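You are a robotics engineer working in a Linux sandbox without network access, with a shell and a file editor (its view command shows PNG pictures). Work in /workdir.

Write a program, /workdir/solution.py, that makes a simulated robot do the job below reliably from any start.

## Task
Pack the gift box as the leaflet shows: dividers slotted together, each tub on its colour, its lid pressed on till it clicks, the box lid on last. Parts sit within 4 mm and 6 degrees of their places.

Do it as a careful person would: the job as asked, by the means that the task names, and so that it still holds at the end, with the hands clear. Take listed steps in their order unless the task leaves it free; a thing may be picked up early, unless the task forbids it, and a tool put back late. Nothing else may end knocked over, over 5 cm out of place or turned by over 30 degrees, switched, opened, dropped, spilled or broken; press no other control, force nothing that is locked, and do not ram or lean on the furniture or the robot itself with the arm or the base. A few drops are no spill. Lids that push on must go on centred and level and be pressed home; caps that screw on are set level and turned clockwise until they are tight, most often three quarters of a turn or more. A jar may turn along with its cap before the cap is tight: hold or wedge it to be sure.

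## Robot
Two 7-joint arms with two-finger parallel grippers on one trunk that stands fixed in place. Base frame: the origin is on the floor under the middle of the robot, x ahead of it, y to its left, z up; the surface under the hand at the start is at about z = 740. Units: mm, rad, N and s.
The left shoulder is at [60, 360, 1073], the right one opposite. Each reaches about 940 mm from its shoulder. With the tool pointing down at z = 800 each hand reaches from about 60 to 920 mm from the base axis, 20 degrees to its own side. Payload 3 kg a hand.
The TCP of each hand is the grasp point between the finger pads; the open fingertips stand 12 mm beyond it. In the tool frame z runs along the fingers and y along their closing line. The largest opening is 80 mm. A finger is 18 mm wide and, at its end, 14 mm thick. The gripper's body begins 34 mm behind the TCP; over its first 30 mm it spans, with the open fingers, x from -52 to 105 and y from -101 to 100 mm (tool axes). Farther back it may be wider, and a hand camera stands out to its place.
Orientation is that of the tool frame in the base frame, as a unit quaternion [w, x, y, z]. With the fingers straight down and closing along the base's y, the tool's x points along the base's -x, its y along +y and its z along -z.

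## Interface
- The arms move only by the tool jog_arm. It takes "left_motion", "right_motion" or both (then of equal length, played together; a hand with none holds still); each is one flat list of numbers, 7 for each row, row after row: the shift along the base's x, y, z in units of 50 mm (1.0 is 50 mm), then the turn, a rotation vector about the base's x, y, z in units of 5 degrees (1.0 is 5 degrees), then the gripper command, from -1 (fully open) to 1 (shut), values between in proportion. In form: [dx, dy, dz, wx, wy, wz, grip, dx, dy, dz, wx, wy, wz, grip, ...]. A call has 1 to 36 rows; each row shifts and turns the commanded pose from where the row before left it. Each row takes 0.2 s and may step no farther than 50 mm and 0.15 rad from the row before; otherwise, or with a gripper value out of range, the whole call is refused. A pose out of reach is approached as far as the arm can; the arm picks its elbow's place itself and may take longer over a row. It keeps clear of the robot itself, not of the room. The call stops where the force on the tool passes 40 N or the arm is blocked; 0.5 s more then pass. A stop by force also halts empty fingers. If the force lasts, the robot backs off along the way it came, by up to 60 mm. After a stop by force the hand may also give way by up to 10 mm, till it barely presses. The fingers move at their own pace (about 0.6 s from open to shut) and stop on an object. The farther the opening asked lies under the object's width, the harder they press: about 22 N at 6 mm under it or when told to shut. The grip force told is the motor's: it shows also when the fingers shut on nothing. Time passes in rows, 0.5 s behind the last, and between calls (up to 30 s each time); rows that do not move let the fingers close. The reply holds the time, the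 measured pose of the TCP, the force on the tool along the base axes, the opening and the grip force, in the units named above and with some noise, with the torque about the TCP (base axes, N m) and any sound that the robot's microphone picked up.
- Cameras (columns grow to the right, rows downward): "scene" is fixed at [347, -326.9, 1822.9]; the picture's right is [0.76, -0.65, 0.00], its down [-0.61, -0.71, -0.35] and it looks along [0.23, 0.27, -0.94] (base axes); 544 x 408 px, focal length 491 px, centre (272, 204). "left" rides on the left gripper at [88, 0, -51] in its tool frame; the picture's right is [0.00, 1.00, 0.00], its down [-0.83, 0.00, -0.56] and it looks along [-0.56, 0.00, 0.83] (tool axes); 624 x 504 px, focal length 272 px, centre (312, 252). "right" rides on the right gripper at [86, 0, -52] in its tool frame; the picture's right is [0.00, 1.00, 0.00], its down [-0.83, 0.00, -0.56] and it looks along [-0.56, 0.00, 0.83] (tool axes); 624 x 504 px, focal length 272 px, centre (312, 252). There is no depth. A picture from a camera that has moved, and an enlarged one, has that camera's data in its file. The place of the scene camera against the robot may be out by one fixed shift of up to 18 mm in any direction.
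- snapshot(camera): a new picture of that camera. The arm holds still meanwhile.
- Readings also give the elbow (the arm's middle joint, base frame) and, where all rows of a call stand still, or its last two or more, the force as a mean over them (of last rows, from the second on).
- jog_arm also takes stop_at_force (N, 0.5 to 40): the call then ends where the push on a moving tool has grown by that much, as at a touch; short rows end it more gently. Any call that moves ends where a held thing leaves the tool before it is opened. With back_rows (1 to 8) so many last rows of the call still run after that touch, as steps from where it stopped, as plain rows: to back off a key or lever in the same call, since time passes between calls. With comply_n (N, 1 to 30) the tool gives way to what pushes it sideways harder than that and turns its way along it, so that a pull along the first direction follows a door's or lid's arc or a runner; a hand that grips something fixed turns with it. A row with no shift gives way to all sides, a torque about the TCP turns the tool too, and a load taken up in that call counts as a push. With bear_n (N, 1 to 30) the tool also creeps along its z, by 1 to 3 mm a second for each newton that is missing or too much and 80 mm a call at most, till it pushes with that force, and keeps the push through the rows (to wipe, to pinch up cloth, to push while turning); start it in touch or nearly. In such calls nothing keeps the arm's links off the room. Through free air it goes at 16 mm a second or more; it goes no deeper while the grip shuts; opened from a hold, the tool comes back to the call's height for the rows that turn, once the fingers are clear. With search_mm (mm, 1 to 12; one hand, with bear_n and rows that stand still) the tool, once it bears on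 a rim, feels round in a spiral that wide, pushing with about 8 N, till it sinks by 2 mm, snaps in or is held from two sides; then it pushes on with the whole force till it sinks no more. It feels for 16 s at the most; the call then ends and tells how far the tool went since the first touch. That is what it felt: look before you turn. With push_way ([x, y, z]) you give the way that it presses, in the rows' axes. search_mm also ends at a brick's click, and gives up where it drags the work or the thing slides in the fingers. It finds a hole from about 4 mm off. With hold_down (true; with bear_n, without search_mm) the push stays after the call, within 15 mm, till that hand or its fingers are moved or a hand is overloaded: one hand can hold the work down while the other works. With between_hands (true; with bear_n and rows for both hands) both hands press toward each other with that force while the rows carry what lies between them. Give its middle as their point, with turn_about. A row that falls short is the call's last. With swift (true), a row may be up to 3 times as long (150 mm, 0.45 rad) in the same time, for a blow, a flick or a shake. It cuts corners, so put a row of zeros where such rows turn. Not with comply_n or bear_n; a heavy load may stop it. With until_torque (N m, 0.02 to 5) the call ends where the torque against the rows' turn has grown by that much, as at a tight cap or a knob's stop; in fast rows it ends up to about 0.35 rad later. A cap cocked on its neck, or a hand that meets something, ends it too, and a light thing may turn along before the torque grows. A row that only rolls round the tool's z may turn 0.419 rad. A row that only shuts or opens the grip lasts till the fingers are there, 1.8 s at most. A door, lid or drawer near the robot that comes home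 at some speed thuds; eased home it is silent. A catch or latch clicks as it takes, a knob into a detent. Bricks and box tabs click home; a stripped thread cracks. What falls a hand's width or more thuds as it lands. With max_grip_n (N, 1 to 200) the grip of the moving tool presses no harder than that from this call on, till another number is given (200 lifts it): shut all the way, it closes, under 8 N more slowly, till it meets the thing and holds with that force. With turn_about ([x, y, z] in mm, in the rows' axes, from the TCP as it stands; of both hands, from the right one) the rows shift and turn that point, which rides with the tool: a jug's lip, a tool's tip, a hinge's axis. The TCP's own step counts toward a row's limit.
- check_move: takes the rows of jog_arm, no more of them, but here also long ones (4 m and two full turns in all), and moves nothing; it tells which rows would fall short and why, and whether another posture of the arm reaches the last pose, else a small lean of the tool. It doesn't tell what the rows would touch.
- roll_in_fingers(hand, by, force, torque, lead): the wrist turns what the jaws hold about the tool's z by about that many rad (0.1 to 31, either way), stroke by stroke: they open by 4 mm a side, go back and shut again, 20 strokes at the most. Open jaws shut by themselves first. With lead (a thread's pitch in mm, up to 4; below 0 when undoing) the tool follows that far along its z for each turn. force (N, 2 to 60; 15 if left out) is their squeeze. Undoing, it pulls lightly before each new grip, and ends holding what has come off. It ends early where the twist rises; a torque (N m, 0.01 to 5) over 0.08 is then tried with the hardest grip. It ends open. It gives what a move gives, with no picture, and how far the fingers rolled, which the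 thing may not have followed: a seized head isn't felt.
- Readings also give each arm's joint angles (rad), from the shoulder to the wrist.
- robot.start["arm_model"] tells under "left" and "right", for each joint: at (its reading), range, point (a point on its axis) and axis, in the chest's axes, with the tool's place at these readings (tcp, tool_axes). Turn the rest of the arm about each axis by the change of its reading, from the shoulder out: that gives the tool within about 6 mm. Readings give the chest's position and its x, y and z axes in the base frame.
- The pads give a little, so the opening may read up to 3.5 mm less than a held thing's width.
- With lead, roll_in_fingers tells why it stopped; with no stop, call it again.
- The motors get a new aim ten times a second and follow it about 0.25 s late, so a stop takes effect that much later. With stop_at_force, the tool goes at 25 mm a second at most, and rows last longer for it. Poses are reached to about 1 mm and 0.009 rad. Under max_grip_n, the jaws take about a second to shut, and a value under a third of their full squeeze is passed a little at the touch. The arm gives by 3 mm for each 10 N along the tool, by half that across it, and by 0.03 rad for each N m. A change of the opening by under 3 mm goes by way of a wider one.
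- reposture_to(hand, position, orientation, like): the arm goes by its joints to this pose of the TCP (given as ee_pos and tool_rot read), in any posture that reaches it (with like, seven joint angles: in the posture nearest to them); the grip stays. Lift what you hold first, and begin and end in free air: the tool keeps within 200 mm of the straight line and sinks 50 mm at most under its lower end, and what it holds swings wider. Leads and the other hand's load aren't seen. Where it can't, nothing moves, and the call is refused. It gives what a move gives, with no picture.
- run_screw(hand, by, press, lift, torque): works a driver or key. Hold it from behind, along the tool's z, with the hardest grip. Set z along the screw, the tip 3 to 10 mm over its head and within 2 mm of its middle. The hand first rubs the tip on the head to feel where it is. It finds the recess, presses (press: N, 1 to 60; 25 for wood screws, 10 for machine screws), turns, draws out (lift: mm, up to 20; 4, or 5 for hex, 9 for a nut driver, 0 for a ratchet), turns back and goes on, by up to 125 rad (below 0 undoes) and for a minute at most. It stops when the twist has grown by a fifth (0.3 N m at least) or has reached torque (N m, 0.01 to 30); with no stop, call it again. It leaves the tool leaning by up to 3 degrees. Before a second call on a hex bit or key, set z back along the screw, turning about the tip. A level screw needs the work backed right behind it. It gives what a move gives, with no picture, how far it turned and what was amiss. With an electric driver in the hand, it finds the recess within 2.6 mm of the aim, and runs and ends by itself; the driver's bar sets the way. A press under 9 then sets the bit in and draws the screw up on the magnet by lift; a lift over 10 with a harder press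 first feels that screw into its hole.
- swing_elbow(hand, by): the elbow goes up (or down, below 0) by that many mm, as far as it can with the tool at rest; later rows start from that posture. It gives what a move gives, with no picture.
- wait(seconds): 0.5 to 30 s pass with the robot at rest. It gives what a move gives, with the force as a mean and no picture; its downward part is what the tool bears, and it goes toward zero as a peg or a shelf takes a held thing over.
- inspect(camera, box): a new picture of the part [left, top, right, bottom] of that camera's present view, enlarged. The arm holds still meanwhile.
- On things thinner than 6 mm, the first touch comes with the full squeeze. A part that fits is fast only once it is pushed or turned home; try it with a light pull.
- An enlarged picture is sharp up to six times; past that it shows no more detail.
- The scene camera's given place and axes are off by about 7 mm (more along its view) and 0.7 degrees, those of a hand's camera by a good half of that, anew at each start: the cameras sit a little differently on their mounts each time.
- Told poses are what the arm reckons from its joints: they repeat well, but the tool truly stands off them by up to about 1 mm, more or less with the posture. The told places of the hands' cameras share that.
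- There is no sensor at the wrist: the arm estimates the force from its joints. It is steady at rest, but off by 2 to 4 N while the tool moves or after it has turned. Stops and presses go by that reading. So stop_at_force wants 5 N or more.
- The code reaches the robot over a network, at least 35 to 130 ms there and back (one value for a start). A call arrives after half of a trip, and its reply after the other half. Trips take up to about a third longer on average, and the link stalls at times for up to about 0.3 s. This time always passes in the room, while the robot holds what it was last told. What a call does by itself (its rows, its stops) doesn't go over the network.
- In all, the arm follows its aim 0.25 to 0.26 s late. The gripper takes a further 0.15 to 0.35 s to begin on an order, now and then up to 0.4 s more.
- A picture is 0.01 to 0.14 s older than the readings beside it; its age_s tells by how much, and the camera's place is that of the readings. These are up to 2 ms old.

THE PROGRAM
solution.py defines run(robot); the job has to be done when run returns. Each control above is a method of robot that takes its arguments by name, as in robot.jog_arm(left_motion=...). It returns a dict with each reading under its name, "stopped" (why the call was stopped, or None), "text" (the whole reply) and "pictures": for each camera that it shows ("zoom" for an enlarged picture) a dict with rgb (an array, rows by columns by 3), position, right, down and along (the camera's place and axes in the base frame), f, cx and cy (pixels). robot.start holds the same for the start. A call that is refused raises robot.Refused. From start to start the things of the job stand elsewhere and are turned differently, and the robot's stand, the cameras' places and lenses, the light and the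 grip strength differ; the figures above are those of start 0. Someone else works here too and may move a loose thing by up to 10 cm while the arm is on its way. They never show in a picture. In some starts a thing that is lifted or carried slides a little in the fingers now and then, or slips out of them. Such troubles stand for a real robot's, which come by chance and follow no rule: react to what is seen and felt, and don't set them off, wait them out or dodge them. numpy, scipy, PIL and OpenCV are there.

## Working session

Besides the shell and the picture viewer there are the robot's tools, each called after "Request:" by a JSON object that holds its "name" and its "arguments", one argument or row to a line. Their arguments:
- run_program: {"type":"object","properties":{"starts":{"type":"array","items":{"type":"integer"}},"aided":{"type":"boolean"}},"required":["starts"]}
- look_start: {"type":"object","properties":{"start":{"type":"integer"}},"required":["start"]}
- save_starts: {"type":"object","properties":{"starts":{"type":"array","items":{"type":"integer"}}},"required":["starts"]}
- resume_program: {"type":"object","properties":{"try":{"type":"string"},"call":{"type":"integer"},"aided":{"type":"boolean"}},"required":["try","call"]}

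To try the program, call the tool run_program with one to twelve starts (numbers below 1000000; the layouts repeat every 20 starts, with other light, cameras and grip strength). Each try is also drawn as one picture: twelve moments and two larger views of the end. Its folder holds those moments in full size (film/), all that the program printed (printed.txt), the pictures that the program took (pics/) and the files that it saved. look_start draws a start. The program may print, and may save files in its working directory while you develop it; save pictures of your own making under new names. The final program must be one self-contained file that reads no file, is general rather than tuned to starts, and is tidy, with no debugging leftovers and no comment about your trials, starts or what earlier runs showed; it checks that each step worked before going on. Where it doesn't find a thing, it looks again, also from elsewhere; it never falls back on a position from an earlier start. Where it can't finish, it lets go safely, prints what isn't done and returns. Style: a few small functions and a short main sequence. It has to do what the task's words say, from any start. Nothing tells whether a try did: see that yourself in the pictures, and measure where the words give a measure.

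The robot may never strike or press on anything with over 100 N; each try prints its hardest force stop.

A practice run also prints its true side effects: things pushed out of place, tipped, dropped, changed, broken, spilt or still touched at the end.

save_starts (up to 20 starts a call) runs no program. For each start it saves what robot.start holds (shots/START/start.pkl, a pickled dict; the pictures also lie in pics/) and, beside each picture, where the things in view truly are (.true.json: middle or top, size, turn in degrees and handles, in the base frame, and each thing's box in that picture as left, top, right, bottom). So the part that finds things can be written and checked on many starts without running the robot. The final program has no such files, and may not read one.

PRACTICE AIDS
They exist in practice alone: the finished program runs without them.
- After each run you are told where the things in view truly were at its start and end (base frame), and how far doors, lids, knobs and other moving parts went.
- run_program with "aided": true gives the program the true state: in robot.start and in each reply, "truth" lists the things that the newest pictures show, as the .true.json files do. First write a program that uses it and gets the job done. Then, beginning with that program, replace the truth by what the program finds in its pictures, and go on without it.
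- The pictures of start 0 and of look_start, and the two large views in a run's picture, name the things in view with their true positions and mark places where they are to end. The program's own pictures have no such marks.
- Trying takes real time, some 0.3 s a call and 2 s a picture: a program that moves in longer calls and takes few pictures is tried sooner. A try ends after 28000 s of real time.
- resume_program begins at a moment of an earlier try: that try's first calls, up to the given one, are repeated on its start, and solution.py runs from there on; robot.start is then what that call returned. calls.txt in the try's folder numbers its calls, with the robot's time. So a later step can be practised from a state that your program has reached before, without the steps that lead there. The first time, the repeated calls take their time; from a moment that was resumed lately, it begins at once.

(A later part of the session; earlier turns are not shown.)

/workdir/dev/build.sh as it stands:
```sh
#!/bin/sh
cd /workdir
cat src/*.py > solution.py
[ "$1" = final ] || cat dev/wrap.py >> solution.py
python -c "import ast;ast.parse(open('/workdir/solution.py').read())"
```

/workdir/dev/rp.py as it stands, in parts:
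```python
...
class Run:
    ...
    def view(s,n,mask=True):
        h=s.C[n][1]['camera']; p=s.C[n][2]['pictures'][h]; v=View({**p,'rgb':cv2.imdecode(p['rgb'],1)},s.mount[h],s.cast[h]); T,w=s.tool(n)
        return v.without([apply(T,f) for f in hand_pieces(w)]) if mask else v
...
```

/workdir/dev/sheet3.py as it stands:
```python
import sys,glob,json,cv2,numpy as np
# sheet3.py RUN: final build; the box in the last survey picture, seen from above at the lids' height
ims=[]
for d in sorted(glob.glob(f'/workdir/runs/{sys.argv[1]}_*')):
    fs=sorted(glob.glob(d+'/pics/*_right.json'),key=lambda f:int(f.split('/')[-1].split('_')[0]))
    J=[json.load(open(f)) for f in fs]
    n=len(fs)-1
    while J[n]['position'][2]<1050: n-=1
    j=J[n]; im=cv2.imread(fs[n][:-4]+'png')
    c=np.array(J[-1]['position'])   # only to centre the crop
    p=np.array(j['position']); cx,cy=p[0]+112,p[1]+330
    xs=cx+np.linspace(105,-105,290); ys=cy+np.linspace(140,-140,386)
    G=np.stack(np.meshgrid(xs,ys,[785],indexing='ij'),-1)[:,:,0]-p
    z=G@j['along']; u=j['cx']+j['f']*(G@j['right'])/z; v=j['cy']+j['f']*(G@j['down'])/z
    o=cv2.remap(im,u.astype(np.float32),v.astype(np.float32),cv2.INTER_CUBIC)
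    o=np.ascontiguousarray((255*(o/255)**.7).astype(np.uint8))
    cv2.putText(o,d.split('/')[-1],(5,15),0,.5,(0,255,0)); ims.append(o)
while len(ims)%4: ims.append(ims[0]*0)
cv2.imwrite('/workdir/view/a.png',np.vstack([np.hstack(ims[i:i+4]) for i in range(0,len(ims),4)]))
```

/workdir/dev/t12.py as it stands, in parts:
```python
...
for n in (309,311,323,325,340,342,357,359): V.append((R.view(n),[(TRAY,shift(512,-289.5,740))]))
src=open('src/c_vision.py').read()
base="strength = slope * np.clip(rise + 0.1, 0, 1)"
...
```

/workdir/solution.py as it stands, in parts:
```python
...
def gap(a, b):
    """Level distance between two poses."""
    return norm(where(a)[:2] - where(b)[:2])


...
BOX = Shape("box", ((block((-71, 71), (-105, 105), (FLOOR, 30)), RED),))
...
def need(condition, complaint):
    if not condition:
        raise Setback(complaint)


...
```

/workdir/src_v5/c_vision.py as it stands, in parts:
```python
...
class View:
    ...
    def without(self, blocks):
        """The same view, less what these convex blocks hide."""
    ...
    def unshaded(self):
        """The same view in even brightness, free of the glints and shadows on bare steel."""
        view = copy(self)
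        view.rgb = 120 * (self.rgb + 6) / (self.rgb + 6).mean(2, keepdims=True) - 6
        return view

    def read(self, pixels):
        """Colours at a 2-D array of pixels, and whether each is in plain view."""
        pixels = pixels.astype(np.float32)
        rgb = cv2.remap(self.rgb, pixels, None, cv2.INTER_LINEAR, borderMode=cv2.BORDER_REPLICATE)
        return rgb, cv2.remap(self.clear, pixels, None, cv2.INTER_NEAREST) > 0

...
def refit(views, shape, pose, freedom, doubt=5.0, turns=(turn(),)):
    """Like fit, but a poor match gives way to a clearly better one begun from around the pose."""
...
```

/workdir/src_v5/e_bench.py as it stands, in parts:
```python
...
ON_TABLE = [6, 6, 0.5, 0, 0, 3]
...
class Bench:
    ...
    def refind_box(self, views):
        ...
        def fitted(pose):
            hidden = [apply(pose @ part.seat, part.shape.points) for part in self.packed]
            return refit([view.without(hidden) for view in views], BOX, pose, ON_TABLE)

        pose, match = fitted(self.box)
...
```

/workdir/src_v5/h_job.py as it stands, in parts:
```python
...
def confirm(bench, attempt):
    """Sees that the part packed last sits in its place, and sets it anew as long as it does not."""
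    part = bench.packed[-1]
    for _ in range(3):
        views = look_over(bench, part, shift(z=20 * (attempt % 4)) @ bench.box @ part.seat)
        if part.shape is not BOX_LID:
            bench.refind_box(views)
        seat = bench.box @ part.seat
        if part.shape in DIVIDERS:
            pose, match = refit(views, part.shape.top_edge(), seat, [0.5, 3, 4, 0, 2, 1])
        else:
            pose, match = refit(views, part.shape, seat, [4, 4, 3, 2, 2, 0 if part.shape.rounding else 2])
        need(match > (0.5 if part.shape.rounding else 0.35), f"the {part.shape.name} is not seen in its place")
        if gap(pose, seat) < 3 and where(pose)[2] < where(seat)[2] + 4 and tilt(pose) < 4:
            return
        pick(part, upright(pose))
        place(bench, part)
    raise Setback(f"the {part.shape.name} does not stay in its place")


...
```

```bash
cd /workdir && python - <<'E'
def sub(f,a,b):
    s=open(f).read(); assert s.count(a)==1,(f,a); open(f,'w').write(s.replace(a,b))
sub('src/e_bench.py',"""            return refit([view.without(hidden) for view in views], BOX, pose, ON_TABLE)
""","""            plain = [view.without(hidden) for view in views]
            return refit(plain + [view.unshaded() for view in plain], BOX, pose, ON_TABLE)
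""")
sub('src/c_vision.py','free of the glints and shadows on bare steel.','free of glints and of the edges of shadows.')
sub('src/h_job.py',"""    part = bench.packed[-1]
    for _ in range(3):""","""    part = bench.packed[-1]
    least_match, slack = (0.5, 2.5) if part.shape.rounding else (0.35, 3.0)
    for _ in range(3):""")
sub('src/h_job.py',"need(match > (0.5 if part.shape.rounding else 0.35), f","need(match > least_match, f")
sub('src/h_job.py',"if gap(pose, seat) < 3 and","if gap(pose, seat) < slack and")
E
sh dev/build.sh && sed -i 's/if gap(pose, seat) < slack and/if gap(pose, seat) < slack * (_ > 0 or not part.shape.rounding) and/' solution.py && grep -c "slack \* (_" solution.py
```

```text
1
```

Request:
{"name": "run_program", "arguments": {
  "starts": [64,67,72,63],
  "aided": true
}}

```text
start 64: the program ran to its end; ended at 942 s after 528 calls; force stops 0; side effects: none; picture: runs/050_start64/film.png
truly, at the start (base frame, mm): gift box middle [528.0, -70.0, 755.0], turned -90.0 degrees; long divider middle [658.0, 208.0, 761.0], turned -86.0 degrees; short divider middle [624.0, 205.0, 761.0], turned -86.0 degrees; short divider middle [591.0, 203.0, 761.0], turned -86.0 degrees; cashew tub middle [398.0, -106.0, 761.0], turned -153.0 degrees; pistachio tub middle [466.0, 363.0, 761.0], turned 27.0 degrees; raisin tub middle [495.0, 223.0, 765.0], turned -4.0 degrees; date tub middle [509.0, 120.0, 765.0], turned 141.0 degrees; walnut tub middle [424.0, 107.0, 765.0], turned -125.0 degrees; gift box lid middle [650.0, -346.0, 767.0], turned -86.0 degrees; tub lid middle [503.0, -264.0, 750.0], turned 90.0 degrees; tub lid middle [503.0, -340.0, 750.0], turned 90.0 degrees; tub lid middle [493.0, -415.0, 750.0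], turned 12.0 degrees; tub lid middle [423.0, -264.0, 750.0], turned 90.0 degrees; tub lid middle [423.0, -340.0, 750.0], turned 90.0 degrees; tub lid middle [469.0, -580.0, 746.0], turned -150.0 degrees
truly, at the end (base frame, mm): gift box middle [527.0, -71.0, 755.0], turned -90.0 degrees; gift box lid middle [526.0, -72.0, 783.0], turned -90.0 degrees; card holder middle [625.0, 205.0, 748.0], turned -87.0 degrees; tub tray middle [463.0, 200.0, 746.0], turned -90.0 degrees; lid tray middle [463.0, -340.0, 746.0], turned -90.0 degrees
Setback: the pistachio tub is not where it was
The gift box is packed.

start 67: the program ran to its end; ended at 944 s after 537 calls; force stops 0; side effects: none; picture: runs/050_start67/film.png
truly, at the start (base frame, mm): gift box middle [671.0, -32.0, 755.0], turned -90.0 degrees; long divider middle [821.0, 275.0, 761.0], turned -89.0 degrees; short divider middle [787.0, 275.0, 761.0], turned -89.0 degrees; short divider middle [753.0, 275.0, 761.0], turned -89.0 degrees; cashew tub middle [570.0, 302.0, 765.0], turned 79.0 degrees; almond tub middle [551.0, 64.0, 761.0], turned 8.0 degrees; pistachio tub middle [653.0, 326.0, 765.0], turned -50.0 degrees; raisin tub middle [573.0, 174.0, 765.0], turned -30.0 degrees; date tub middle [664.0, 185.0, 765.0], turned -147.0 degrees; walnut tub middle [664.0, 418.0, 761.0], turned -119.0 degrees; gift box lid middle [836.0, -343.0, 767.0], turned -102.0 degrees; tub lid middle [653.0, -214.0, 750.0], turned 90.0 degrees; tub lid middle [653.0, -290.0, 750.0], turned 90.0 degrees; tub lid middle [653.0, -366.0, 750.0], turned 90.0 degrees; tub lid middle [573.0, -214.0, 750.0], turned 90.0 degrees; tub lid middle [573.0, -290.0, 750.0], turned 90.0 degrees
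truly, at the end (base frame, mm): gift box middle [671.0, -33.0, 755.0], turned -89.0 degrees; gift box lid middle [671.0, -34.0, 783.0], turned -90.0 degrees; tub tray middle [613.0, 250.0, 746.0], turned -90.0 degrees; lid tray middle [613.0, -290.0, 746.0], turned -90.0 degrees; card holder middle [787.0, 275.0, 748.0], turned -89.0 degrees
Setback: the left hand was stopped: stopped in row 6 (left hand): the held thing left the tool; the commanded pose is now the measured one
Setback: the tub lid is not where it was
The gift box is packed.

start 72: the program ran to its end; ended at 940 s after 530 calls; force stops 0; side effects: none; picture: runs/050_start72/film.png
truly, at the start (base frame, mm): gift box middle [528.0, -20.0, 755.0], turned -90.0 degrees; long divider middle [659.0, 286.0, 761.0], turned -91.0 degrees; short divider middle [625.0, 287.0, 761.0], turned -91.0 degrees; short divider middle [591.0, 287.0, 761.0], turned -91.0 degrees; cashew tub middle [399.0, 233.0, 765.0], turned -87.0 degrees; almond tub middle [388.0, 54.0, 761.0], turned -63.0 degrees; pistachio tub middle [486.0, 319.0, 765.0], turned 67.0 degrees; raisin tub middle [385.0, -41.0, 761.0], turned -162.0 degrees; date tub middle [479.0, 238.0, 765.0], turned -7.0 degrees; walnut tub middle [530.0, 487.0, 761.0], turned 140.0 degrees; gift box lid middle [685.0, -305.0, 767.0], turned -78.0 degrees; tub lid middle [512.0, -210.0, 750.0], turned 90.0 degrees; tub lid middle [512.0, -286.0, 750.0], turned 90.0 degrees; tub lid middle [509.0, -379.0, 750.0], turned 77.0 degrees; tub lid middle [432.0, -210.0, 750.0], turned 90.0 degrees; tub lid middle [432.0, -286.0, 750.0], turned 90.0 degrees
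truly, at the end (base frame, mm): gift box middle [531.0, -20.0, 755.0], turned -90.0 degrees; gift box lid middle [532.0, -20.0, 783.0], turned -90.0 degrees; card holder middle [625.0, 287.0, 748.0], turned -91.0 degrees; lid tray middle [472.0, -286.0, 746.0], turned -90.0 degrees; tub tray middle [439.0, 236.0, 746.0], turned -87.0 degrees; gift box leaflet middle [799.0, 60.0, 873.0], turned -90.0 degrees
The gift box is packed.

start 63: the program ran to its end; ended at 909 s after 523 calls; force stops 0; side effects: none; picture: runs/050_start63/film.png
truly, at the start (base frame, mm): gift box middle [655.0, -80.0, 755.0], turned -83.0 degrees; long divider middle [817.0, 200.0, 761.0], turned -90.0 degrees; short divider middle [783.0, 200.0, 761.0], turned -90.0 degrees; short divider middle [749.0, 200.0, 761.0], turned -90.0 degrees; cashew tub middle [570.0, 242.0, 765.0], turned 20.0 degrees; almond tub middle [682.0, 176.0, 765.0], turned -161.0 degrees; pistachio tub middle [677.0, 264.0, 765.0], turned -72.0 degrees; raisin tub middle [590.0, 102.0, 765.0], turned -29.0 degrees; date tub middle [523.0, -35.0, 761.0], turned 103.0 degrees; walnut tub middle [647.0, 364.0, 761.0], turned 153.0 degrees; gift box lid middle [834.0, -367.0, 767.0], turned -97.0 degrees; tub lid middle [653.0, -264.0, 750.0], turned 90.0 degrees; tub lid middle [653.0, -340.0, 750.0], turned 90.0 degrees; tub lid middle [653.0, -416.0, 750.0], turned 90.0 degrees; tub lid middle [573.0, -264.0, 750.0], turned 90.0 degrees; tub lid middle [573.0, -340.0, 750.0], turned 90.0 degrees
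truly, at the end (base frame, mm): gift box middle [655.0, -81.0, 755.0], turned -83.0 degrees; gift box lid middle [656.0, -82.0, 783.0], turned -83.0 degrees; tub tray middle [628.0, 179.0, 746.0], turned -89.0 degrees; lid tray middle [613.0, -340.0, 746.0], turned -90.0 degrees; card holder middle [783.0, 200.0, 748.0], turned -90.0 degrees
Setback: the raisin tub is not where it was
The gift box is packed.
```

```bash
cd /workdir && cp final_036.py solution.py && python dev/hist.py 050; python dev/fin.py 050 | cut -c1-60; grep -c SETBACK runs/050_*/log.txt; for d in runs/050_*; do grep -c "fit confirm" $d/log.txt; done
```

```text
050_start63
   raisin #277 pack_(-1,-0) #291 pack_(1,-2) #485 Lrais(-0,-2) #499 Lrais(0,1)
   walnut #140 pack_(0,-1) #154 pack_(2,0) #347 Lwaln(3,0) #361 Lwaln(2,0)
050_start64
   cashew #249 pack_(-1,0) #263 pack_(-1,1) #454 Lcash(-1,2) #468 Lcash(0,1)
   walnut #153 pack_(1,-1) #167 pack_(0,-1) #349 Lwaln(0,-2) #365 Lwaln(2,-1)
050_start67
   raisin #282 pack_(2,-1) #296 pack_(1,-0)
   date #208 pack_(-0,-0) #216 pack_(2,6) #232 pack_(-1,1) #431 Ldate(0,1)
050_start72
   almond #175 pack_(-1,0) #189 pack_(0,0) #375 Lalmo(0,1) #389 Lalmo(1,2)
050_start63 16 worst [1.6 0.  0. ] waln confirm:1 confirm:1 
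050_start64 16 worst [2.2 0.  0. ] waln confirm:1 confirm:1 
050_start67 16 worst [1.4 0.  0. ] l0 confirm:1 confirm:1 co
050_start72 15 worst [2.2 0.  0. ] almo confirm:1 confirm:1 
runs/050_start63/log.txt:1
runs/050_start64/log.txt:1
runs/050_start67/log.txt:2
runs/050_start72/log.txt:0
28
28
29
28
```

```bash
cd /workdir && sh dev/build.sh final && diff final_036.py solution.py; grep -c "DEV ONLY\|slack \* (_" solution.py; ls runs | tail -3; cp solution.py final_051.py; md5sum solution.py
```

```text
214c214
<         """The same view in even brightness, free of the glints and shadows on bare steel."""
---
>         """The same view in even brightness, free of glints and of the edges of shadows."""
550c550,551
<             return refit([view.without(hidden) for view in views], BOX, pose, ON_TABLE)
---
>             plain = [view.without(hidden) for view in views]
>             return refit(plain + [view.unshaded() for view in plain], BOX, pose, ON_TABLE)
1104a1106
>     least_match, slack = (0.5, 2.5) if part.shape.rounding else (0.35, 3.0)
1114,1115c1116,1117
<         need(match > (0.5 if part.shape.rounding else 0.35), f"the {part.shape.name} is not seen in its place")
<         if gap(pose, seat) < 3 and where(pose)[2] < where(seat)[2] + 4 and tilt(pose) < 4:
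---
>         need(match > least_match, f"the {part.shape.name} is not seen in its place")
>         if gap(pose, seat) < slack and where(pose)[2] < where(seat)[2] + 4 and tilt(pose) < 4:
0
050_start64
050_start67
050_start72
de28ff5eb5f421d16305ddb870a7a83f  solution.py
```

Request:
{"name": "run_program", "arguments": {
  "starts": [75,76,77,78,79,80,81,82,83,84,85,86],
  "aided": false
}}

```text
start 75: the program ran to its end; ended at 669 s after 363 calls; force stops 0; side effects: none; picture: runs/051_start75/film.png
truly, at the start (base frame, mm): gift box middle [528.0, -70.0, 755.0], turned -90.0 degrees; long divider middle [660.0, 213.0, 761.0], turned -83.0 degrees; short divider middle [627.0, 209.0, 761.0], turned -83.0 degrees; short divider middle [593.0, 205.0, 761.0], turned -83.0 degrees; cashew tub middle [407.0, 285.0, 765.0], turned -96.0 degrees; almond tub middle [391.0, -89.0, 761.0], turned 74.0 degrees; pistachio tub middle [514.0, 397.0, 761.0], turned -79.0 degrees; raisin tub middle [422.0, 204.0, 765.0], turned 169.0 degrees; date tub middle [398.0, -3.0, 761.0], turned 3.0 degrees; walnut tub middle [494.0, 253.0, 765.0], turned -96.0 degrees; gift box lid middle [650.0, -357.0, 767.0], turned -87.0 degrees; tub lid middle [503.0, -264.0, 750.0], turned 90.0 degrees; tub lid middle [503.0, -340.0, 750.0], turned 90.0 degrees; tub lid middle [503.0, -416.0, 750.0], turned 90.0 degrees; tub lid middle [423.0, -264.0, 750.0], turned 90.0 degrees; tub lid middle [423.0, -340.0, 750.0], turned 90.0 degrees
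truly, at the end (base frame, mm): gift box middle [530.0, -71.0, 755.0], turned -90.0 degrees; gift box lid middle [530.0, -72.0, 783.0], turned -91.0 degrees; card holder middle [628.0, 209.0, 748.0], turned -83.0 degrees; tub tray middle [460.0, 200.0, 746.0], turned -91.0 degrees; lid tray middle [463.0, -340.0, 746.0], turned -90.0 degrees
The gift box is packed.

start 76: the program ran to its end; ended at 684 s after 350 calls; force stops 0; side effects: none; picture: runs/051_start76/film.png
truly, at the start (base frame, mm): gift box middle [511.0, -88.0, 755.0], turned -85.0 degrees; long divider middle [657.0, 207.0, 761.0], turned -86.0 degrees; short divider middle [623.0, 205.0, 761.0], turned -86.0 degrees; short divider middle [589.0, 203.0, 761.0], turned -86.0 degrees; cashew tub middle [370.0, -42.0, 761.0], turned -141.0 degrees; almond tub middle [488.0, 363.0, 761.0], turned -84.0 degrees; pistachio tub middle [493.0, 265.0, 765.0], turned -51.0 degrees; raisin tub middle [392.0, 122.0, 765.0], turned 175.0 degrees; date tub middle [483.0, 117.0, 765.0], turned -44.0 degrees; walnut tub middle [413.0, 267.0, 765.0], turned 9.0 degrees; gift box lid middle [658.0, -340.0, 767.0], turned -90.0 degrees; tub lid middle [503.0, -264.0, 750.0], turned 90.0 degrees; tub lid middle [503.0, -340.0, 750.0], turned 90.0 degrees; tub lid middle [503.0, -416.0, 750.0], turned 90.0 degrees; tub lid middle [423.0, -264.0, 750.0], turned 90.0 degrees; tub lid middle [423.0, -340.0, 750.0], turned 90.0 degrees
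truly, at the end (base frame, mm): gift box middle [512.0, -89.0, 755.0], turned -85.0 degrees; gift box lid middle [512.0, -88.0, 783.0], turned -85.0 degrees; card holder middle [623.0, 205.0, 748.0], turned -87.0 degrees; tub tray middle [451.0, 190.0, 746.0], turned -92.0 degrees; lid tray middle [463.0, -340.0, 746.0], turned -90.0 degrees
The gift box is packed.

start 77: the program ran to its end; ended at 685 s after 352 calls; force stops 0; side effects: none; picture: runs/051_start77/film.png
truly, at the start (base frame, mm): gift box middle [564.0, -14.0, 755.0], turned -85.0 degrees; long divider middle [709.0, 261.0, 761.0], turned -88.0 degrees; short divider middle [675.0, 260.0, 761.0], turned -88.0 degrees; short divider middle [641.0, 259.0, 761.0], turned -88.0 degrees; cashew tub middle [467.0, 218.0, 765.0], turned 82.0 degrees; almond tub middle [563.0, 195.0, 765.0], turned 87.0 degrees; pistachio tub middle [561.0, 266.0, 765.0], turned -1.0 degrees; raisin tub middle [422.0, 51.0, 761.0], turned 8.0 degrees; date tub middle [509.0, 414.0, 761.0], turned 77.0 degrees; walnut tub middle [475.0, 304.0, 765.0], turned 124.0 degrees; gift box lid middle [721.0, -328.0, 767.0], turned -95.0 degrees; tub lid middle [566.0, -211.0, 750.0], turned 89.0 degrees; tub lid middle [564.0, -287.0, 750.0], turned 89.0 degrees; tub lid middle [563.0, -363.0, 750.0], turned 89.0 degrees; tub lid middle [486.0, -210.0, 750.0], turned 89.0 degrees; tub lid middle [484.0, -286.0, 750.0], turned 89.0 degrees
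truly, at the end (base frame, mm): gift box middle [566.0, -14.0, 755.0], turned -85.0 degrees; gift box lid middle [567.0, -14.0, 783.0], turned -85.0 degrees; card holder middle [675.0, 260.0, 748.0], turned -88.0 degrees; lid tray middle [524.0, -286.0, 746.0], turned -91.0 degrees; tub tray middle [513.0, 250.0, 746.0], turned -90.0 degrees
The gift box is packed.

start 78: the program ran to its end; ended at 686 s after 348 calls; force stops 0; side effects: none; picture: runs/051_start78/film.png
truly, at the start (base frame, mm): gift box middle [628.0, -70.0, 755.0], turned -90.0 degrees; long divider middle [768.0, 206.0, 761.0], turned -85.0 degrees; short divider middle [734.0, 203.0, 761.0], turned -85.0 degrees; short divider middle [700.0, 201.0, 761.0], turned -85.0 degrees; cashew tub middle [496.0, 220.0, 765.0], turned 128.0 degrees; almond tub middle [489.0, -25.0, 761.0], turned -127.0 degrees; pistachio tub middle [598.0, 201.0, 765.0], turned -44.0 degrees; raisin tub middle [514.0, 110.0, 765.0], turned -27.0 degrees; date tub middle [587.0, 361.0, 761.0], turned -59.0 degrees; walnut tub middle [499.0, 358.0, 761.0], turned -163.0 degrees; gift box lid middle [763.0, -385.0, 767.0], turned -84.0 degrees; tub lid middle [603.0, -264.0, 750.0], turned 90.0 degrees; tub lid middle [603.0, -340.0, 750.0], turned 90.0 degrees; tub lid middle [603.0, -416.0, 750.0], turned 90.0 degrees; tub lid middle [523.0, -264.0, 750.0], turned 90.0 degrees; tub lid middle [530.0, -351.0, 750.0], turned -74.0 degrees
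truly, at the end (base frame, mm): gift box middle [629.0, -71.0, 755.0], turned -90.0 degrees; gift box lid middle [629.0, -72.0, 783.0], turned -90.0 degrees; lid tray middle [563.0, -340.0, 746.0], turned -90.0 degrees; tub tray middle [550.0, 188.0, 746.0], turned -87.0 degrees; card holder middle [735.0, 204.0, 748.0], turned -86.0 degrees
The gift box is packed.

start 79: the program ran to its end; ended at 762 s after 385 calls; force stops 0; side effects: none; picture: runs/051_start79/film.png
truly, at the start (base frame, mm): gift box middle [605.0, 38.0, 755.0], turned -95.0 degrees; long divider middle [763.0, 335.0, 761.0], turned -85.0 degrees; short divider middle [729.0, 332.0, 761.0], turned -85.0 degrees; short divider middle [695.0, 329.0, 761.0], turned -85.0 degrees; cashew tub middle [446.0, 160.0, 761.0], turned 35.0 degrees; almond tub middle [579.0, 210.0, 765.0], turned 122.0 degrees; pistachio tub middle [624.0, 451.0, 761.0], turned -101.0 degrees; raisin tub middle [461.0, 48.0, 761.0], turned -175.0 degrees; date tub middle [621.0, 307.0, 765.0], turned 157.0 degrees; walnut tub middle [503.0, 465.0, 761.0], turned 70.0 degrees; gift box lid middle [764.0, -257.0, 767.0], turned -80.0 degrees; tub lid middle [603.0, -164.0, 750.0], turned 90.0 degrees; tub lid middle [603.0, -240.0, 750.0], turned 90.0 degrees; tub lid middle [603.0, -316.0, 750.0], turned 90.0 degrees; tub lid middle [523.0, -164.0, 750.0], turned 90.0 degrees; tub lid middle [523.0, -240.0, 750.0], turned 90.0 degrees
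truly, at the end (base frame, mm): gift box middle [605.0, 38.0, 755.0], turned -95.0 degrees; gift box lid middle [607.0, 37.0, 783.0], turned -95.0 degrees; lid tray middle [563.0, -240.0, 746.0], turned -90.0 degrees; tub tray middle [563.0, 300.0, 746.0], turned -90.0 degrees; card holder middle [729.0, 332.0, 748.0], turned -85.0 degrees
Setback: the left hand was stopped: stopped in row 6 (left hand): the held thing left the tool; the commanded pose is now the measured one
Setback: the tub lid is not where it was
The gift box is packed.

start 80: the program ran to its end; ended at 748 s after 393 calls; force stops 0; side effects: none; picture: runs/051_start80/film.png
truly, at the start (base frame, mm): gift box middle [578.0, -20.0, 755.0], turned -90.0 degrees; long divider middle [714.0, 265.0, 761.0], turned -84.0 degrees; short divider middle [680.0, 262.0, 761.0], turned -84.0 degrees; short divider middle [646.0, 259.0, 761.0], turned -84.0 degrees; cashew tub middle [466.0, 260.0, 765.0], turned -85.0 degrees; almond tub middle [437.0, -82.0, 761.0], turned 24.0 degrees; pistachio tub middle [539.0, 343.0, 765.0], turned -45.0 degrees; raisin tub middle [541.0, 172.0, 765.0], turned -76.0 degrees; date tub middle [454.0, 338.0, 765.0], turned -99.0 degrees; walnut tub middle [433.0, 25.0, 761.0], turned 58.0 degrees; gift box lid middle [728.0, -320.0, 767.0], turned -100.0 degrees; tub lid middle [553.0, -203.0, 750.0], turned 68.0 degrees; tub lid middle [557.0, -289.0, 750.0], turned 95.0 degrees; tub lid middle [563.0, -365.0, 750.0], turned 95.0 degrees; tub lid middle [456.0, -209.0, 750.0], turned -99.0 degrees; tub lid middle [477.0, -295.0, 750.0], turned 95.0 degrees
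truly, at the end (base frame, mm): gift box middle [579.0, -19.0, 755.0], turned -90.0 degrees; gift box lid middle [578.0, -19.0, 783.0], turned -90.0 degrees; card holder middle [680.0, 262.0, 748.0], turned -84.0 degrees; lid tray middle [517.0, -292.0, 746.0], turned -85.0 degrees; tub tray middle [505.0, 263.0, 746.0], turned -85.0 degrees
The gift box is packed.

start 81: the program ran to its end; ended at 662 s after 350 calls; force stops 0; side effects: none; picture: runs/051_start81/film.png
truly, at the start (base frame, mm): gift box middle [557.0, -15.0, 755.0], turned -84.0 degrees; long divider middle [713.0, 261.0, 761.0], turned -89.0 degrees; short divider middle [679.0, 261.0, 761.0], turned -89.0 degrees; short divider middle [645.0, 261.0, 761.0], turned -89.0 degrees; cashew tub middle [473.0, 250.0, 765.0], turned -90.0 degrees; almond tub middle [422.0, 5.0, 761.0], turned -49.0 degrees; pistachio tub middle [553.0, 326.0, 765.0], turned -50.0 degrees; raisin tub middle [500.0, 165.0, 765.0], turned 176.0 degrees; date tub middle [553.0, 250.0, 765.0], turned -10.0 degrees; walnut tub middle [451.0, 401.0, 761.0], turned -73.0 degrees; gift box lid middle [705.0, -320.0, 767.0], turned -90.0 degrees; tub lid middle [552.0, -214.0, 750.0], turned 90.0 degrees; tub lid middle [552.0, -290.0, 750.0], turned 90.0 degrees; tub lid middle [552.0, -366.0, 750.0], turned 90.0 degrees; tub lid middle [472.0, -214.0, 750.0], turned 90.0 degrees; tub lid middle [472.0, -290.0, 750.0], turned 90.0 degrees
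truly, at the end (base frame, mm): gift box middle [558.0, -15.0, 755.0], turned -84.0 degrees; gift box lid middle [558.0, -15.0, 783.0], turned -84.0 degrees; card holder middle [679.0, 261.0, 748.0], turned -90.0 degrees; lid tray middle [512.0, -290.0, 746.0], turned -90.0 degrees; tub tray middle [513.0, 250.0, 746.0], turned -90.0 degrees
The gift box is packed.

start 82: the program ran to its end; ended at 647 s after 347 calls; force stops 0; side effects: none; picture: runs/051_start82/film.png
truly, at the start (base frame, mm): gift box middle [618.0, -12.0, 755.0], turned -91.0 degrees; long divider middle [767.0, 250.0, 761.0], turned -90.0 degrees; short divider middle [733.0, 250.0, 761.0], turned -90.0 degrees; short divider middle [699.0, 250.0, 761.0], turned -90.0 degrees; cashew tub middle [491.0, -42.0, 761.0], turned 114.0 degrees; almond tub middle [539.0, 456.0, 761.0], turned 131.0 degrees; pistachio tub middle [544.0, 158.0, 765.0], turned 11.0 degrees; raisin tub middle [509.0, 239.0, 765.0], turned -163.0 degrees; date tub middle [500.0, 82.0, 761.0], turned -86.0 degrees; walnut tub middle [561.0, 334.0, 765.0], turned -24.0 degrees; gift box lid middle [772.0, -326.0, 767.0], turned -101.0 degrees; tub lid middle [599.0, -215.0, 750.0], turned 91.0 degrees; tub lid middle [600.0, -291.0, 750.0], turned 91.0 degrees; tub lid middle [601.0, -367.0, 750.0], turned 91.0 degrees; tub lid middle [519.0, -216.0, 750.0], turned 91.0 degrees; tub lid middle [520.0, -292.0, 750.0], turned 91.0 degrees
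truly, at the end (base frame, mm): gift box middle [619.0, -13.0, 755.0], turned -91.0 degrees; gift box lid middle [620.0, -14.0, 783.0], turned -91.0 degrees; lid tray middle [560.0, -291.0, 746.0], turned -89.0 degrees; tub tray middle [563.0, 250.0, 746.0], turned -90.0 degrees; card holder middle [734.0, 250.0, 748.0], turned -90.0 degrees
The gift box is packed.

start 83: the program ran to its end; ended at 718 s after 366 calls; force stops 0; side effects: none; picture: runs/051_start83/film.png
truly, at the start (base frame, mm): gift box middle [655.0, -80.0, 755.0], turned -83.0 degrees; long divider middle [817.0, 200.0, 761.0], turned -90.0 degrees; short divider middle [783.0, 200.0, 761.0], turned -90.0 degrees; short divider middle [749.0, 200.0, 761.0], turned -90.0 degrees; cashew tub middle [570.0, 242.0, 765.0], turned 20.0 degrees; almond tub middle [682.0, 176.0, 765.0], turned -161.0 degrees; pistachio tub middle [677.0, 264.0, 765.0], turned -72.0 degrees; raisin tub middle [590.0, 102.0, 765.0], turned -29.0 degrees; date tub middle [523.0, -35.0, 761.0], turned 103.0 degrees; walnut tub middle [647.0, 364.0, 761.0], turned 153.0 degrees; gift box lid middle [834.0, -367.0, 767.0], turned -97.0 degrees; tub lid middle [653.0, -264.0, 750.0], turned 90.0 degrees; tub lid middle [653.0, -340.0, 750.0], turned 90.0 degrees; tub lid middle [653.0, -416.0, 750.0], turned 90.0 degrees; tub lid middle [573.0, -264.0, 750.0], turned 90.0 degrees; tub lid middle [573.0, -340.0, 750.0], turned 90.0 degrees
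truly, at the end (base frame, mm): gift box middle [655.0, -81.0, 755.0], turned -83.0 degrees; gift box lid middle [657.0, -81.0, 783.0], turned -83.0 degrees; tub tray middle [628.0, 179.0, 746.0], turned -89.0 degrees; lid tray middle [613.0, -340.0, 746.0], turned -90.0 degrees; card holder middle [783.0, 200.0, 748.0], turned -90.0 degrees
Setback: the cashew tub slipped out
The gift box is packed.

start 84: the program ran to its end; ended at 688 s after 356 calls; force stops 0; side effects: none; picture: runs/051_start84/film.png
truly, at the start (base frame, mm): gift box middle [528.0, -70.0, 755.0], turned -90.0 degrees; long divider middle [658.0, 208.0, 761.0], turned -86.0 degrees; short divider middle [624.0, 205.0, 761.0], turned -86.0 degrees; short divider middle [591.0, 203.0, 761.0], turned -86.0 degrees; cashew tub middle [398.0, -106.0, 761.0], turned -153.0 degrees; almond tub middle [336.0, -9.0, 761.0], turned -35.0 degrees; pistachio tub middle [466.0, 363.0, 761.0], turned 27.0 degrees; raisin tub middle [495.0, 223.0, 765.0], turned -4.0 degrees; date tub middle [509.0, 120.0, 765.0], turned 141.0 degrees; walnut tub middle [424.0, 107.0, 765.0], turned -125.0 degrees; gift box lid middle [650.0, -346.0, 767.0], turned -86.0 degrees; tub lid middle [503.0, -264.0, 750.0], turned 90.0 degrees; tub lid middle [503.0, -340.0, 750.0], turned 90.0 degrees; tub lid middle [493.0, -415.0, 750.0], turned 12.0 degrees; tub lid middle [423.0, -264.0, 750.0], turned 90.0 degrees; tub lid middle [423.0, -340.0, 750.0], turned 90.0 degrees
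truly, at the end (base frame, mm): gift box middle [530.0, -69.0, 755.0], turned -90.0 degrees; gift box lid middle [530.0, -69.0, 783.0], turned -90.0 degrees; card holder middle [625.0, 206.0, 748.0], turned -87.0 degrees; lid tray middle [463.0, -340.0, 746.0], turned -90.0 degrees; tub tray middle [463.0, 200.0, 746.0], turned -90.0 degrees
Setback: the raisin tub is not where it was
The gift box is packed.

start 85: the program ran to its end; ended at 681 s after 361 calls; force stops 0; side effects: none; picture: runs/051_start85/film.png
truly, at the start (base frame, mm): gift box middle [628.0, -20.0, 755.0], turned -90.0 degrees; long divider middle [759.0, 267.0, 761.0], turned -86.0 degrees; short divider middle [725.0, 264.0, 761.0], turned -86.0 degrees; short divider middle [691.0, 262.0, 761.0], turned -86.0 degrees; cashew tub middle [523.0, 250.0, 765.0], turned -90.0 degrees; almond tub middle [507.0, 330.0, 765.0], turned 137.0 degrees; pistachio tub middle [610.0, 402.0, 761.0], turned 165.0 degrees; raisin tub middle [490.0, 71.0, 761.0], turned 104.0 degrees; date tub middle [603.0, 250.0, 765.0], turned -10.0 degrees; walnut tub middle [493.0, 417.0, 761.0], turned -168.0 degrees; gift box lid middle [750.0, -303.0, 767.0], turned -89.0 degrees; tub lid middle [603.0, -214.0, 750.0], turned 90.0 degrees; tub lid middle [603.0, -290.0, 750.0], turned 90.0 degrees; tub lid middle [603.0, -366.0, 750.0], turned 90.0 degrees; tub lid middle [523.0, -214.0, 750.0], turned 90.0 degrees; tub lid middle [523.0, -290.0, 750.0], turned 90.0 degrees
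truly, at the end (base frame, mm): gift box middle [632.0, -17.0, 755.0], turned -90.0 degrees; gift box lid middle [633.0, -17.0, 783.0], turned -90.0 degrees; lid tray middle [563.0, -290.0, 746.0], turned -90.0 degrees; tub tray middle [563.0, 250.0, 746.0], turned -90.0 degrees; card holder middle [726.0, 264.0, 748.0], turned -86.0 degrees
The gift box is packed.

start 86: the program ran to its end; ended at 742 s after 378 calls; force stops 0; side effects: none; picture: runs/051_start86/film.png
truly, at the start (base frame, mm): gift box middle [610.0, -107.0, 755.0], turned -91.0 degrees; long divider middle [758.0, 184.0, 761.0], turned -86.0 degrees; short divider middle [724.0, 181.0, 761.0], turned -86.0 degrees; short divider middle [690.0, 178.0, 761.0], turned -86.0 degrees; cashew tub middle [525.0, 318.0, 761.0], turned 134.0 degrees; almond tub middle [479.0, -17.0, 761.0], turned 113.0 degrees; pistachio tub middle [603.0, 226.0, 765.0], turned -50.0 degrees; raisin tub middle [444.0, -139.0, 761.0], turned -56.0 degrees; date tub middle [603.0, 150.0, 765.0], turned -10.0 degrees; walnut tub middle [506.0, 79.0, 765.0], turned 6.0 degrees; gift box lid middle [759.0, -420.0, 767.0], turned -87.0 degrees; tub lid middle [603.0, -314.0, 750.0], turned 90.0 degrees; tub lid middle [603.0, -390.0, 750.0], turned 90.0 degrees; tub lid middle [603.0, -466.0, 750.0], turned 90.0 degrees; tub lid middle [523.0, -314.0, 750.0], turned 90.0 degrees; tub lid middle [523.0, -390.0, 750.0], turned 90.0 degrees
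truly, at the end (base frame, mm): gift box middle [611.0, -108.0, 755.0], turned -91.0 degrees; gift box lid middle [613.0, -108.0, 783.0], turned -91.0 degrees; lid tray middle [563.0, -390.0, 746.0], turned -90.0 degrees; tub tray middle [563.0, 150.0, 746.0], turned -90.0 degrees; card holder middle [725.0, 181.0, 748.0], turned -86.0 degrees
Setback: the pistachio tub slipped out
Setback: the walnut tub is not where it was
The gift box is packed.
```

```bash
cd /workdir && python dev/sheet3.py 051 && for s in 75 76 77 78 79 80 81 82 83 84 85 86; do echo -n "$s:$(grep snapshot runs/051_start$s/calls.txt | tail -6 | head -1 | awk '{print $1}') "; done; echo; for s in 79 83 86; do python - <<E
import glob,json
fs=sorted(glob.glob('/workdir/runs/051_start$s/pics/*.json'),key=lambda f:int(f.split('/')[-1].split('_')[0]))
P=[json.load(open(f))['position'] for f in fs]
i=[k for k,p in enumerate(P) if 1055<p[2]<1070 and k>3]
print($s,[f.split('/')[-1][:-5] for f in fs[i[0]-5:i[-1]+6]] if i else None)
E
done
```

```text
75:340 76:328 77:328 78:325 79:362 80:370 81:327 82:324 83:344 84:334 85:338 86:356 
79 ['180_left', '183_left', '194_left', '196_left', '198_left', '200_left', '202_left', '205_left', '207_left', '209_left', '218_left', '227_left']
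83 None
86 None
```

View /workdir/view/a.png

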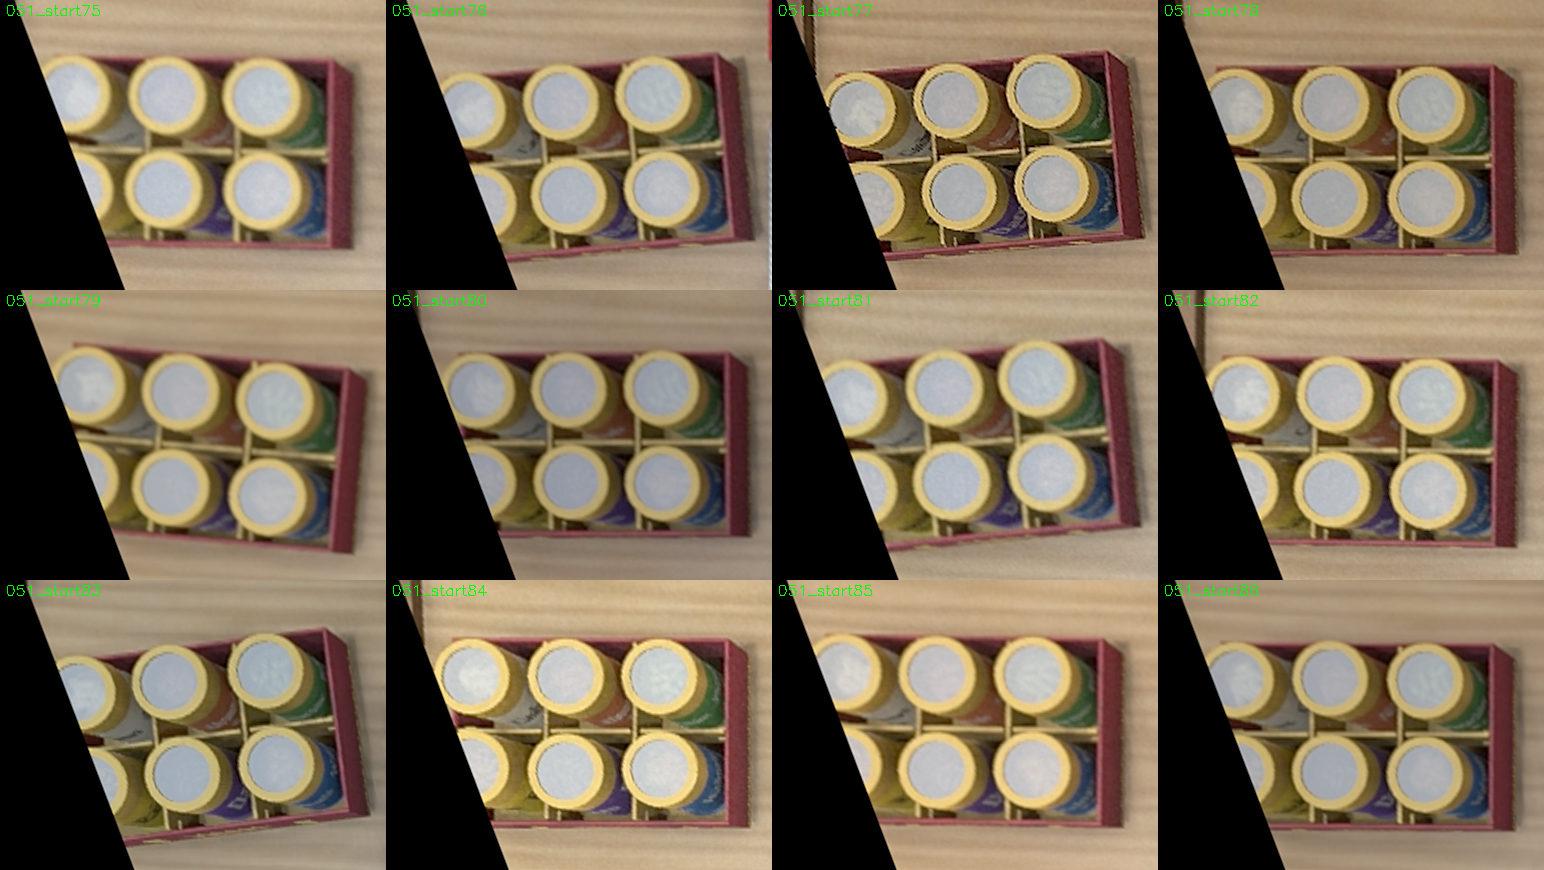

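```bash
cd /workdir && python - <<'E'
import glob,json,cv2,numpy as np
ims=[]
def add(s,f):
    im=cv2.imread(f[:-4]+'png')[::-1,::-1]
    im=cv2.resize(np.ascontiguousarray((255*(im/255)**.75).astype(np.uint8)),None,fx=.62,fy=.62,interpolation=cv2.INTER_AREA)
    cv2.putText(im,f'{s} '+f.split('/')[-1][:-5],(5,15),0,.5,(0,255,0)); ims.append(im)
for s in (79,83,86):
    fs=sorted(glob.glob(f'/workdir/runs/051_start{s}/pics/*_left.json'),key=lambda f:int(f.split('/')[-1].split('_')[0]))
    P=[json.load(open(f))['position'] for f in fs]
    k=[k for k,p in enumerate(P) if 1112<p[2]<1124 and k>5][0]
    for j in ((k-1,k+5,k+8,k+9) if s==79 else (k-2,k-1,k+1,k+2)): add(s,fs[j])
cv2.imwrite('/workdir/view/a.png',np.vstack([np.hstack(ims[i:i+4]) for i in range(0,12,4)]))
E
```

```text
(no output)
```

View /workdir/view/a.png

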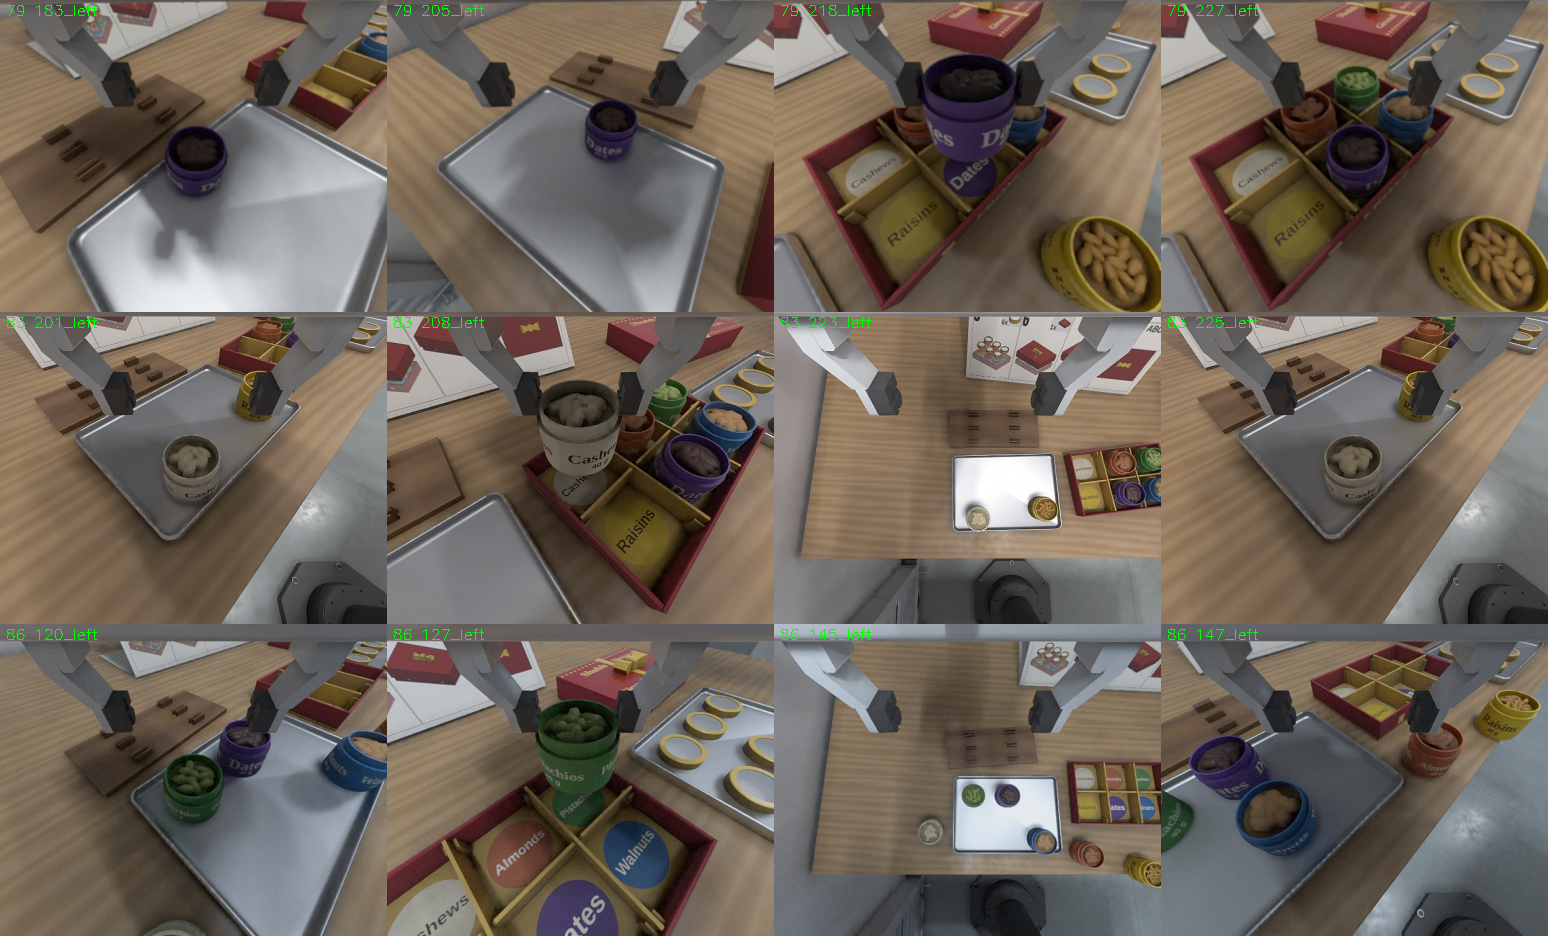

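```bash
cd /workdir && cat src/*.py dev/probe.py > solution.py
```

```text
(no output)
```

Request:
{"name": "resume_program", "arguments": {
  "try": "051_start86",
  "call": 356,
  "aided": true
}}

```text
start 86: the program ran to its end; ended at 700 s after 5 calls; force stops 0; side effects: none; picture: runs/052_start86/film.png
truly, at the start (base frame, mm): gift box middle [610.0, -107.0, 755.0], turned -91.0 degrees; long divider middle [758.0, 184.0, 761.0], turned -86.0 degrees; short divider middle [724.0, 181.0, 761.0], turned -86.0 degrees; short divider middle [690.0, 178.0, 761.0], turned -86.0 degrees; cashew tub middle [525.0, 318.0, 761.0], turned 134.0 degrees; almond tub middle [479.0, -17.0, 761.0], turned 113.0 degrees; pistachio tub middle [603.0, 226.0, 765.0], turned -50.0 degrees; raisin tub middle [444.0, -139.0, 761.0], turned -56.0 degrees; date tub middle [603.0, 150.0, 765.0], turned -10.0 degrees; walnut tub middle [506.0, 79.0, 765.0], turned 6.0 degrees; gift box lid middle [759.0, -420.0, 767.0], turned -87.0 degrees; tub lid middle [603.0, -314.0, 750.0], turned 90.0 degrees; tub lid middle [603.0, -390.0, 750.0], turned 90.0 degrees; tub lid middle [603.0, -466.0, 750.0], turned 90.0 degrees; tub lid middle [523.0, -314.0, 750.0], turned 90.0 degrees; tub lid middle [523.0, -390.0, 750.0], turned 90.0 degrees
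truly, at the end (base frame, mm): gift box middle [611.0, -108.0, 755.0], turned -91.0 degrees; long divider middle [612.0, -109.0, 757.0], turned -90.0 degrees; short divider middle [613.0, -74.0, 757.0], turned 0.0 degrees; short divider middle [611.0, -142.0, 757.0], turned -1.0 degrees; cashew tub middle [646.0, -39.0, 765.0], turned 134.0 degrees; almond tub middle [647.0, -108.0, 765.0], turned 112.0 degrees; pistachio tub middle [645.0, -177.0, 765.0], turned -54.0 degrees; raisin tub middle [579.0, -39.0, 765.0], turned -57.0 degrees; date tub middle [579.0, -107.0, 765.0], turned -10.0 degrees; walnut tub middle [577.0, -176.0, 765.0], turned 1.0 degrees; gift box lid middle [759.0, -420.0, 767.0], turned -87.0 degrees; tub lid middle [579.0, -39.0, 784.0], turned 90.0 degrees; tub lid middle [645.0, -177.0, 784.0], turned 100.0 degrees; tub lid middle [579.0, -107.0, 784.0], turned 89.0 degrees; tub lid middle [646.0, -39.0, 784.0], turned 89.0 degrees; tub lid middle [577.0, -176.0, 784.0], turned 95.0 degrees
MEASURED 14 parts; worst offset, height, tilt, yaw: [2.1 0.  0.  1. ] almond tub
```

Request:
{"name": "resume_program", "arguments": {
  "try": "051_start85",
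  "call": 338,
  "aided": true
}}

```text
start 85: the program ran to its end; ended at 639 s after 5 calls; force stops 0; side effects: none; picture: runs/053_start85/film.png
truly, at the start (base frame, mm): gift box middle [628.0, -20.0, 755.0], turned -90.0 degrees; long divider middle [759.0, 267.0, 761.0], turned -86.0 degrees; short divider middle [725.0, 264.0, 761.0], turned -86.0 degrees; short divider middle [691.0, 262.0, 761.0], turned -86.0 degrees; cashew tub middle [523.0, 250.0, 765.0], turned -90.0 degrees; almond tub middle [507.0, 330.0, 765.0], turned 137.0 degrees; pistachio tub middle [610.0, 402.0, 761.0], turned 165.0 degrees; raisin tub middle [490.0, 71.0, 761.0], turned 104.0 degrees; date tub middle [603.0, 250.0, 765.0], turned -10.0 degrees; walnut tub middle [493.0, 417.0, 761.0], turned -168.0 degrees; gift box lid middle [750.0, -303.0, 767.0], turned -89.0 degrees; tub lid middle [603.0, -214.0, 750.0], turned 90.0 degrees; tub lid middle [603.0, -290.0, 750.0], turned 90.0 degrees; tub lid middle [603.0, -366.0, 750.0], turned 90.0 degrees; tub lid middle [523.0, -214.0, 750.0], turned 90.0 degrees; tub lid middle [523.0, -290.0, 750.0], turned 90.0 degrees
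truly, at the end (base frame, mm): gift box middle [631.0, -17.0, 755.0], turned -90.0 degrees; long divider middle [632.0, -17.0, 757.0], turned -90.0 degrees; short divider middle [631.0, -51.0, 757.0], turned 0.0 degrees; short divider middle [632.0, 17.0, 757.0], turned 0.0 degrees; cashew tub middle [666.0, 52.0, 765.0], turned -89.0 degrees; almond tub middle [665.0, -16.0, 765.0], turned 136.0 degrees; pistachio tub middle [665.0, -85.0, 765.0], turned 164.0 degrees; raisin tub middle [600.0, 51.0, 765.0], turned 103.0 degrees; date tub middle [596.0, -16.0, 765.0], turned -11.0 degrees; walnut tub middle [597.0, -85.0, 765.0], turned -168.0 degrees; gift box lid middle [750.0, -303.0, 767.0], turned -89.0 degrees; tub lid middle [600.0, 51.0, 784.0], turned 90.0 degrees; tub lid middle [665.0, -85.0, 784.0], turned 100.0 degrees; tub lid middle [596.0, -16.0, 784.0], turned 90.0 degrees; tub lid middle [666.0, 52.0, 784.0], turned 85.0 degrees; tub lid middle [597.0, -85.0, 784.0], turned 100.0 degrees
MEASURED 14 parts; worst offset, height, tilt, yaw: [3. 0. 0. 0.] raisin tub
```

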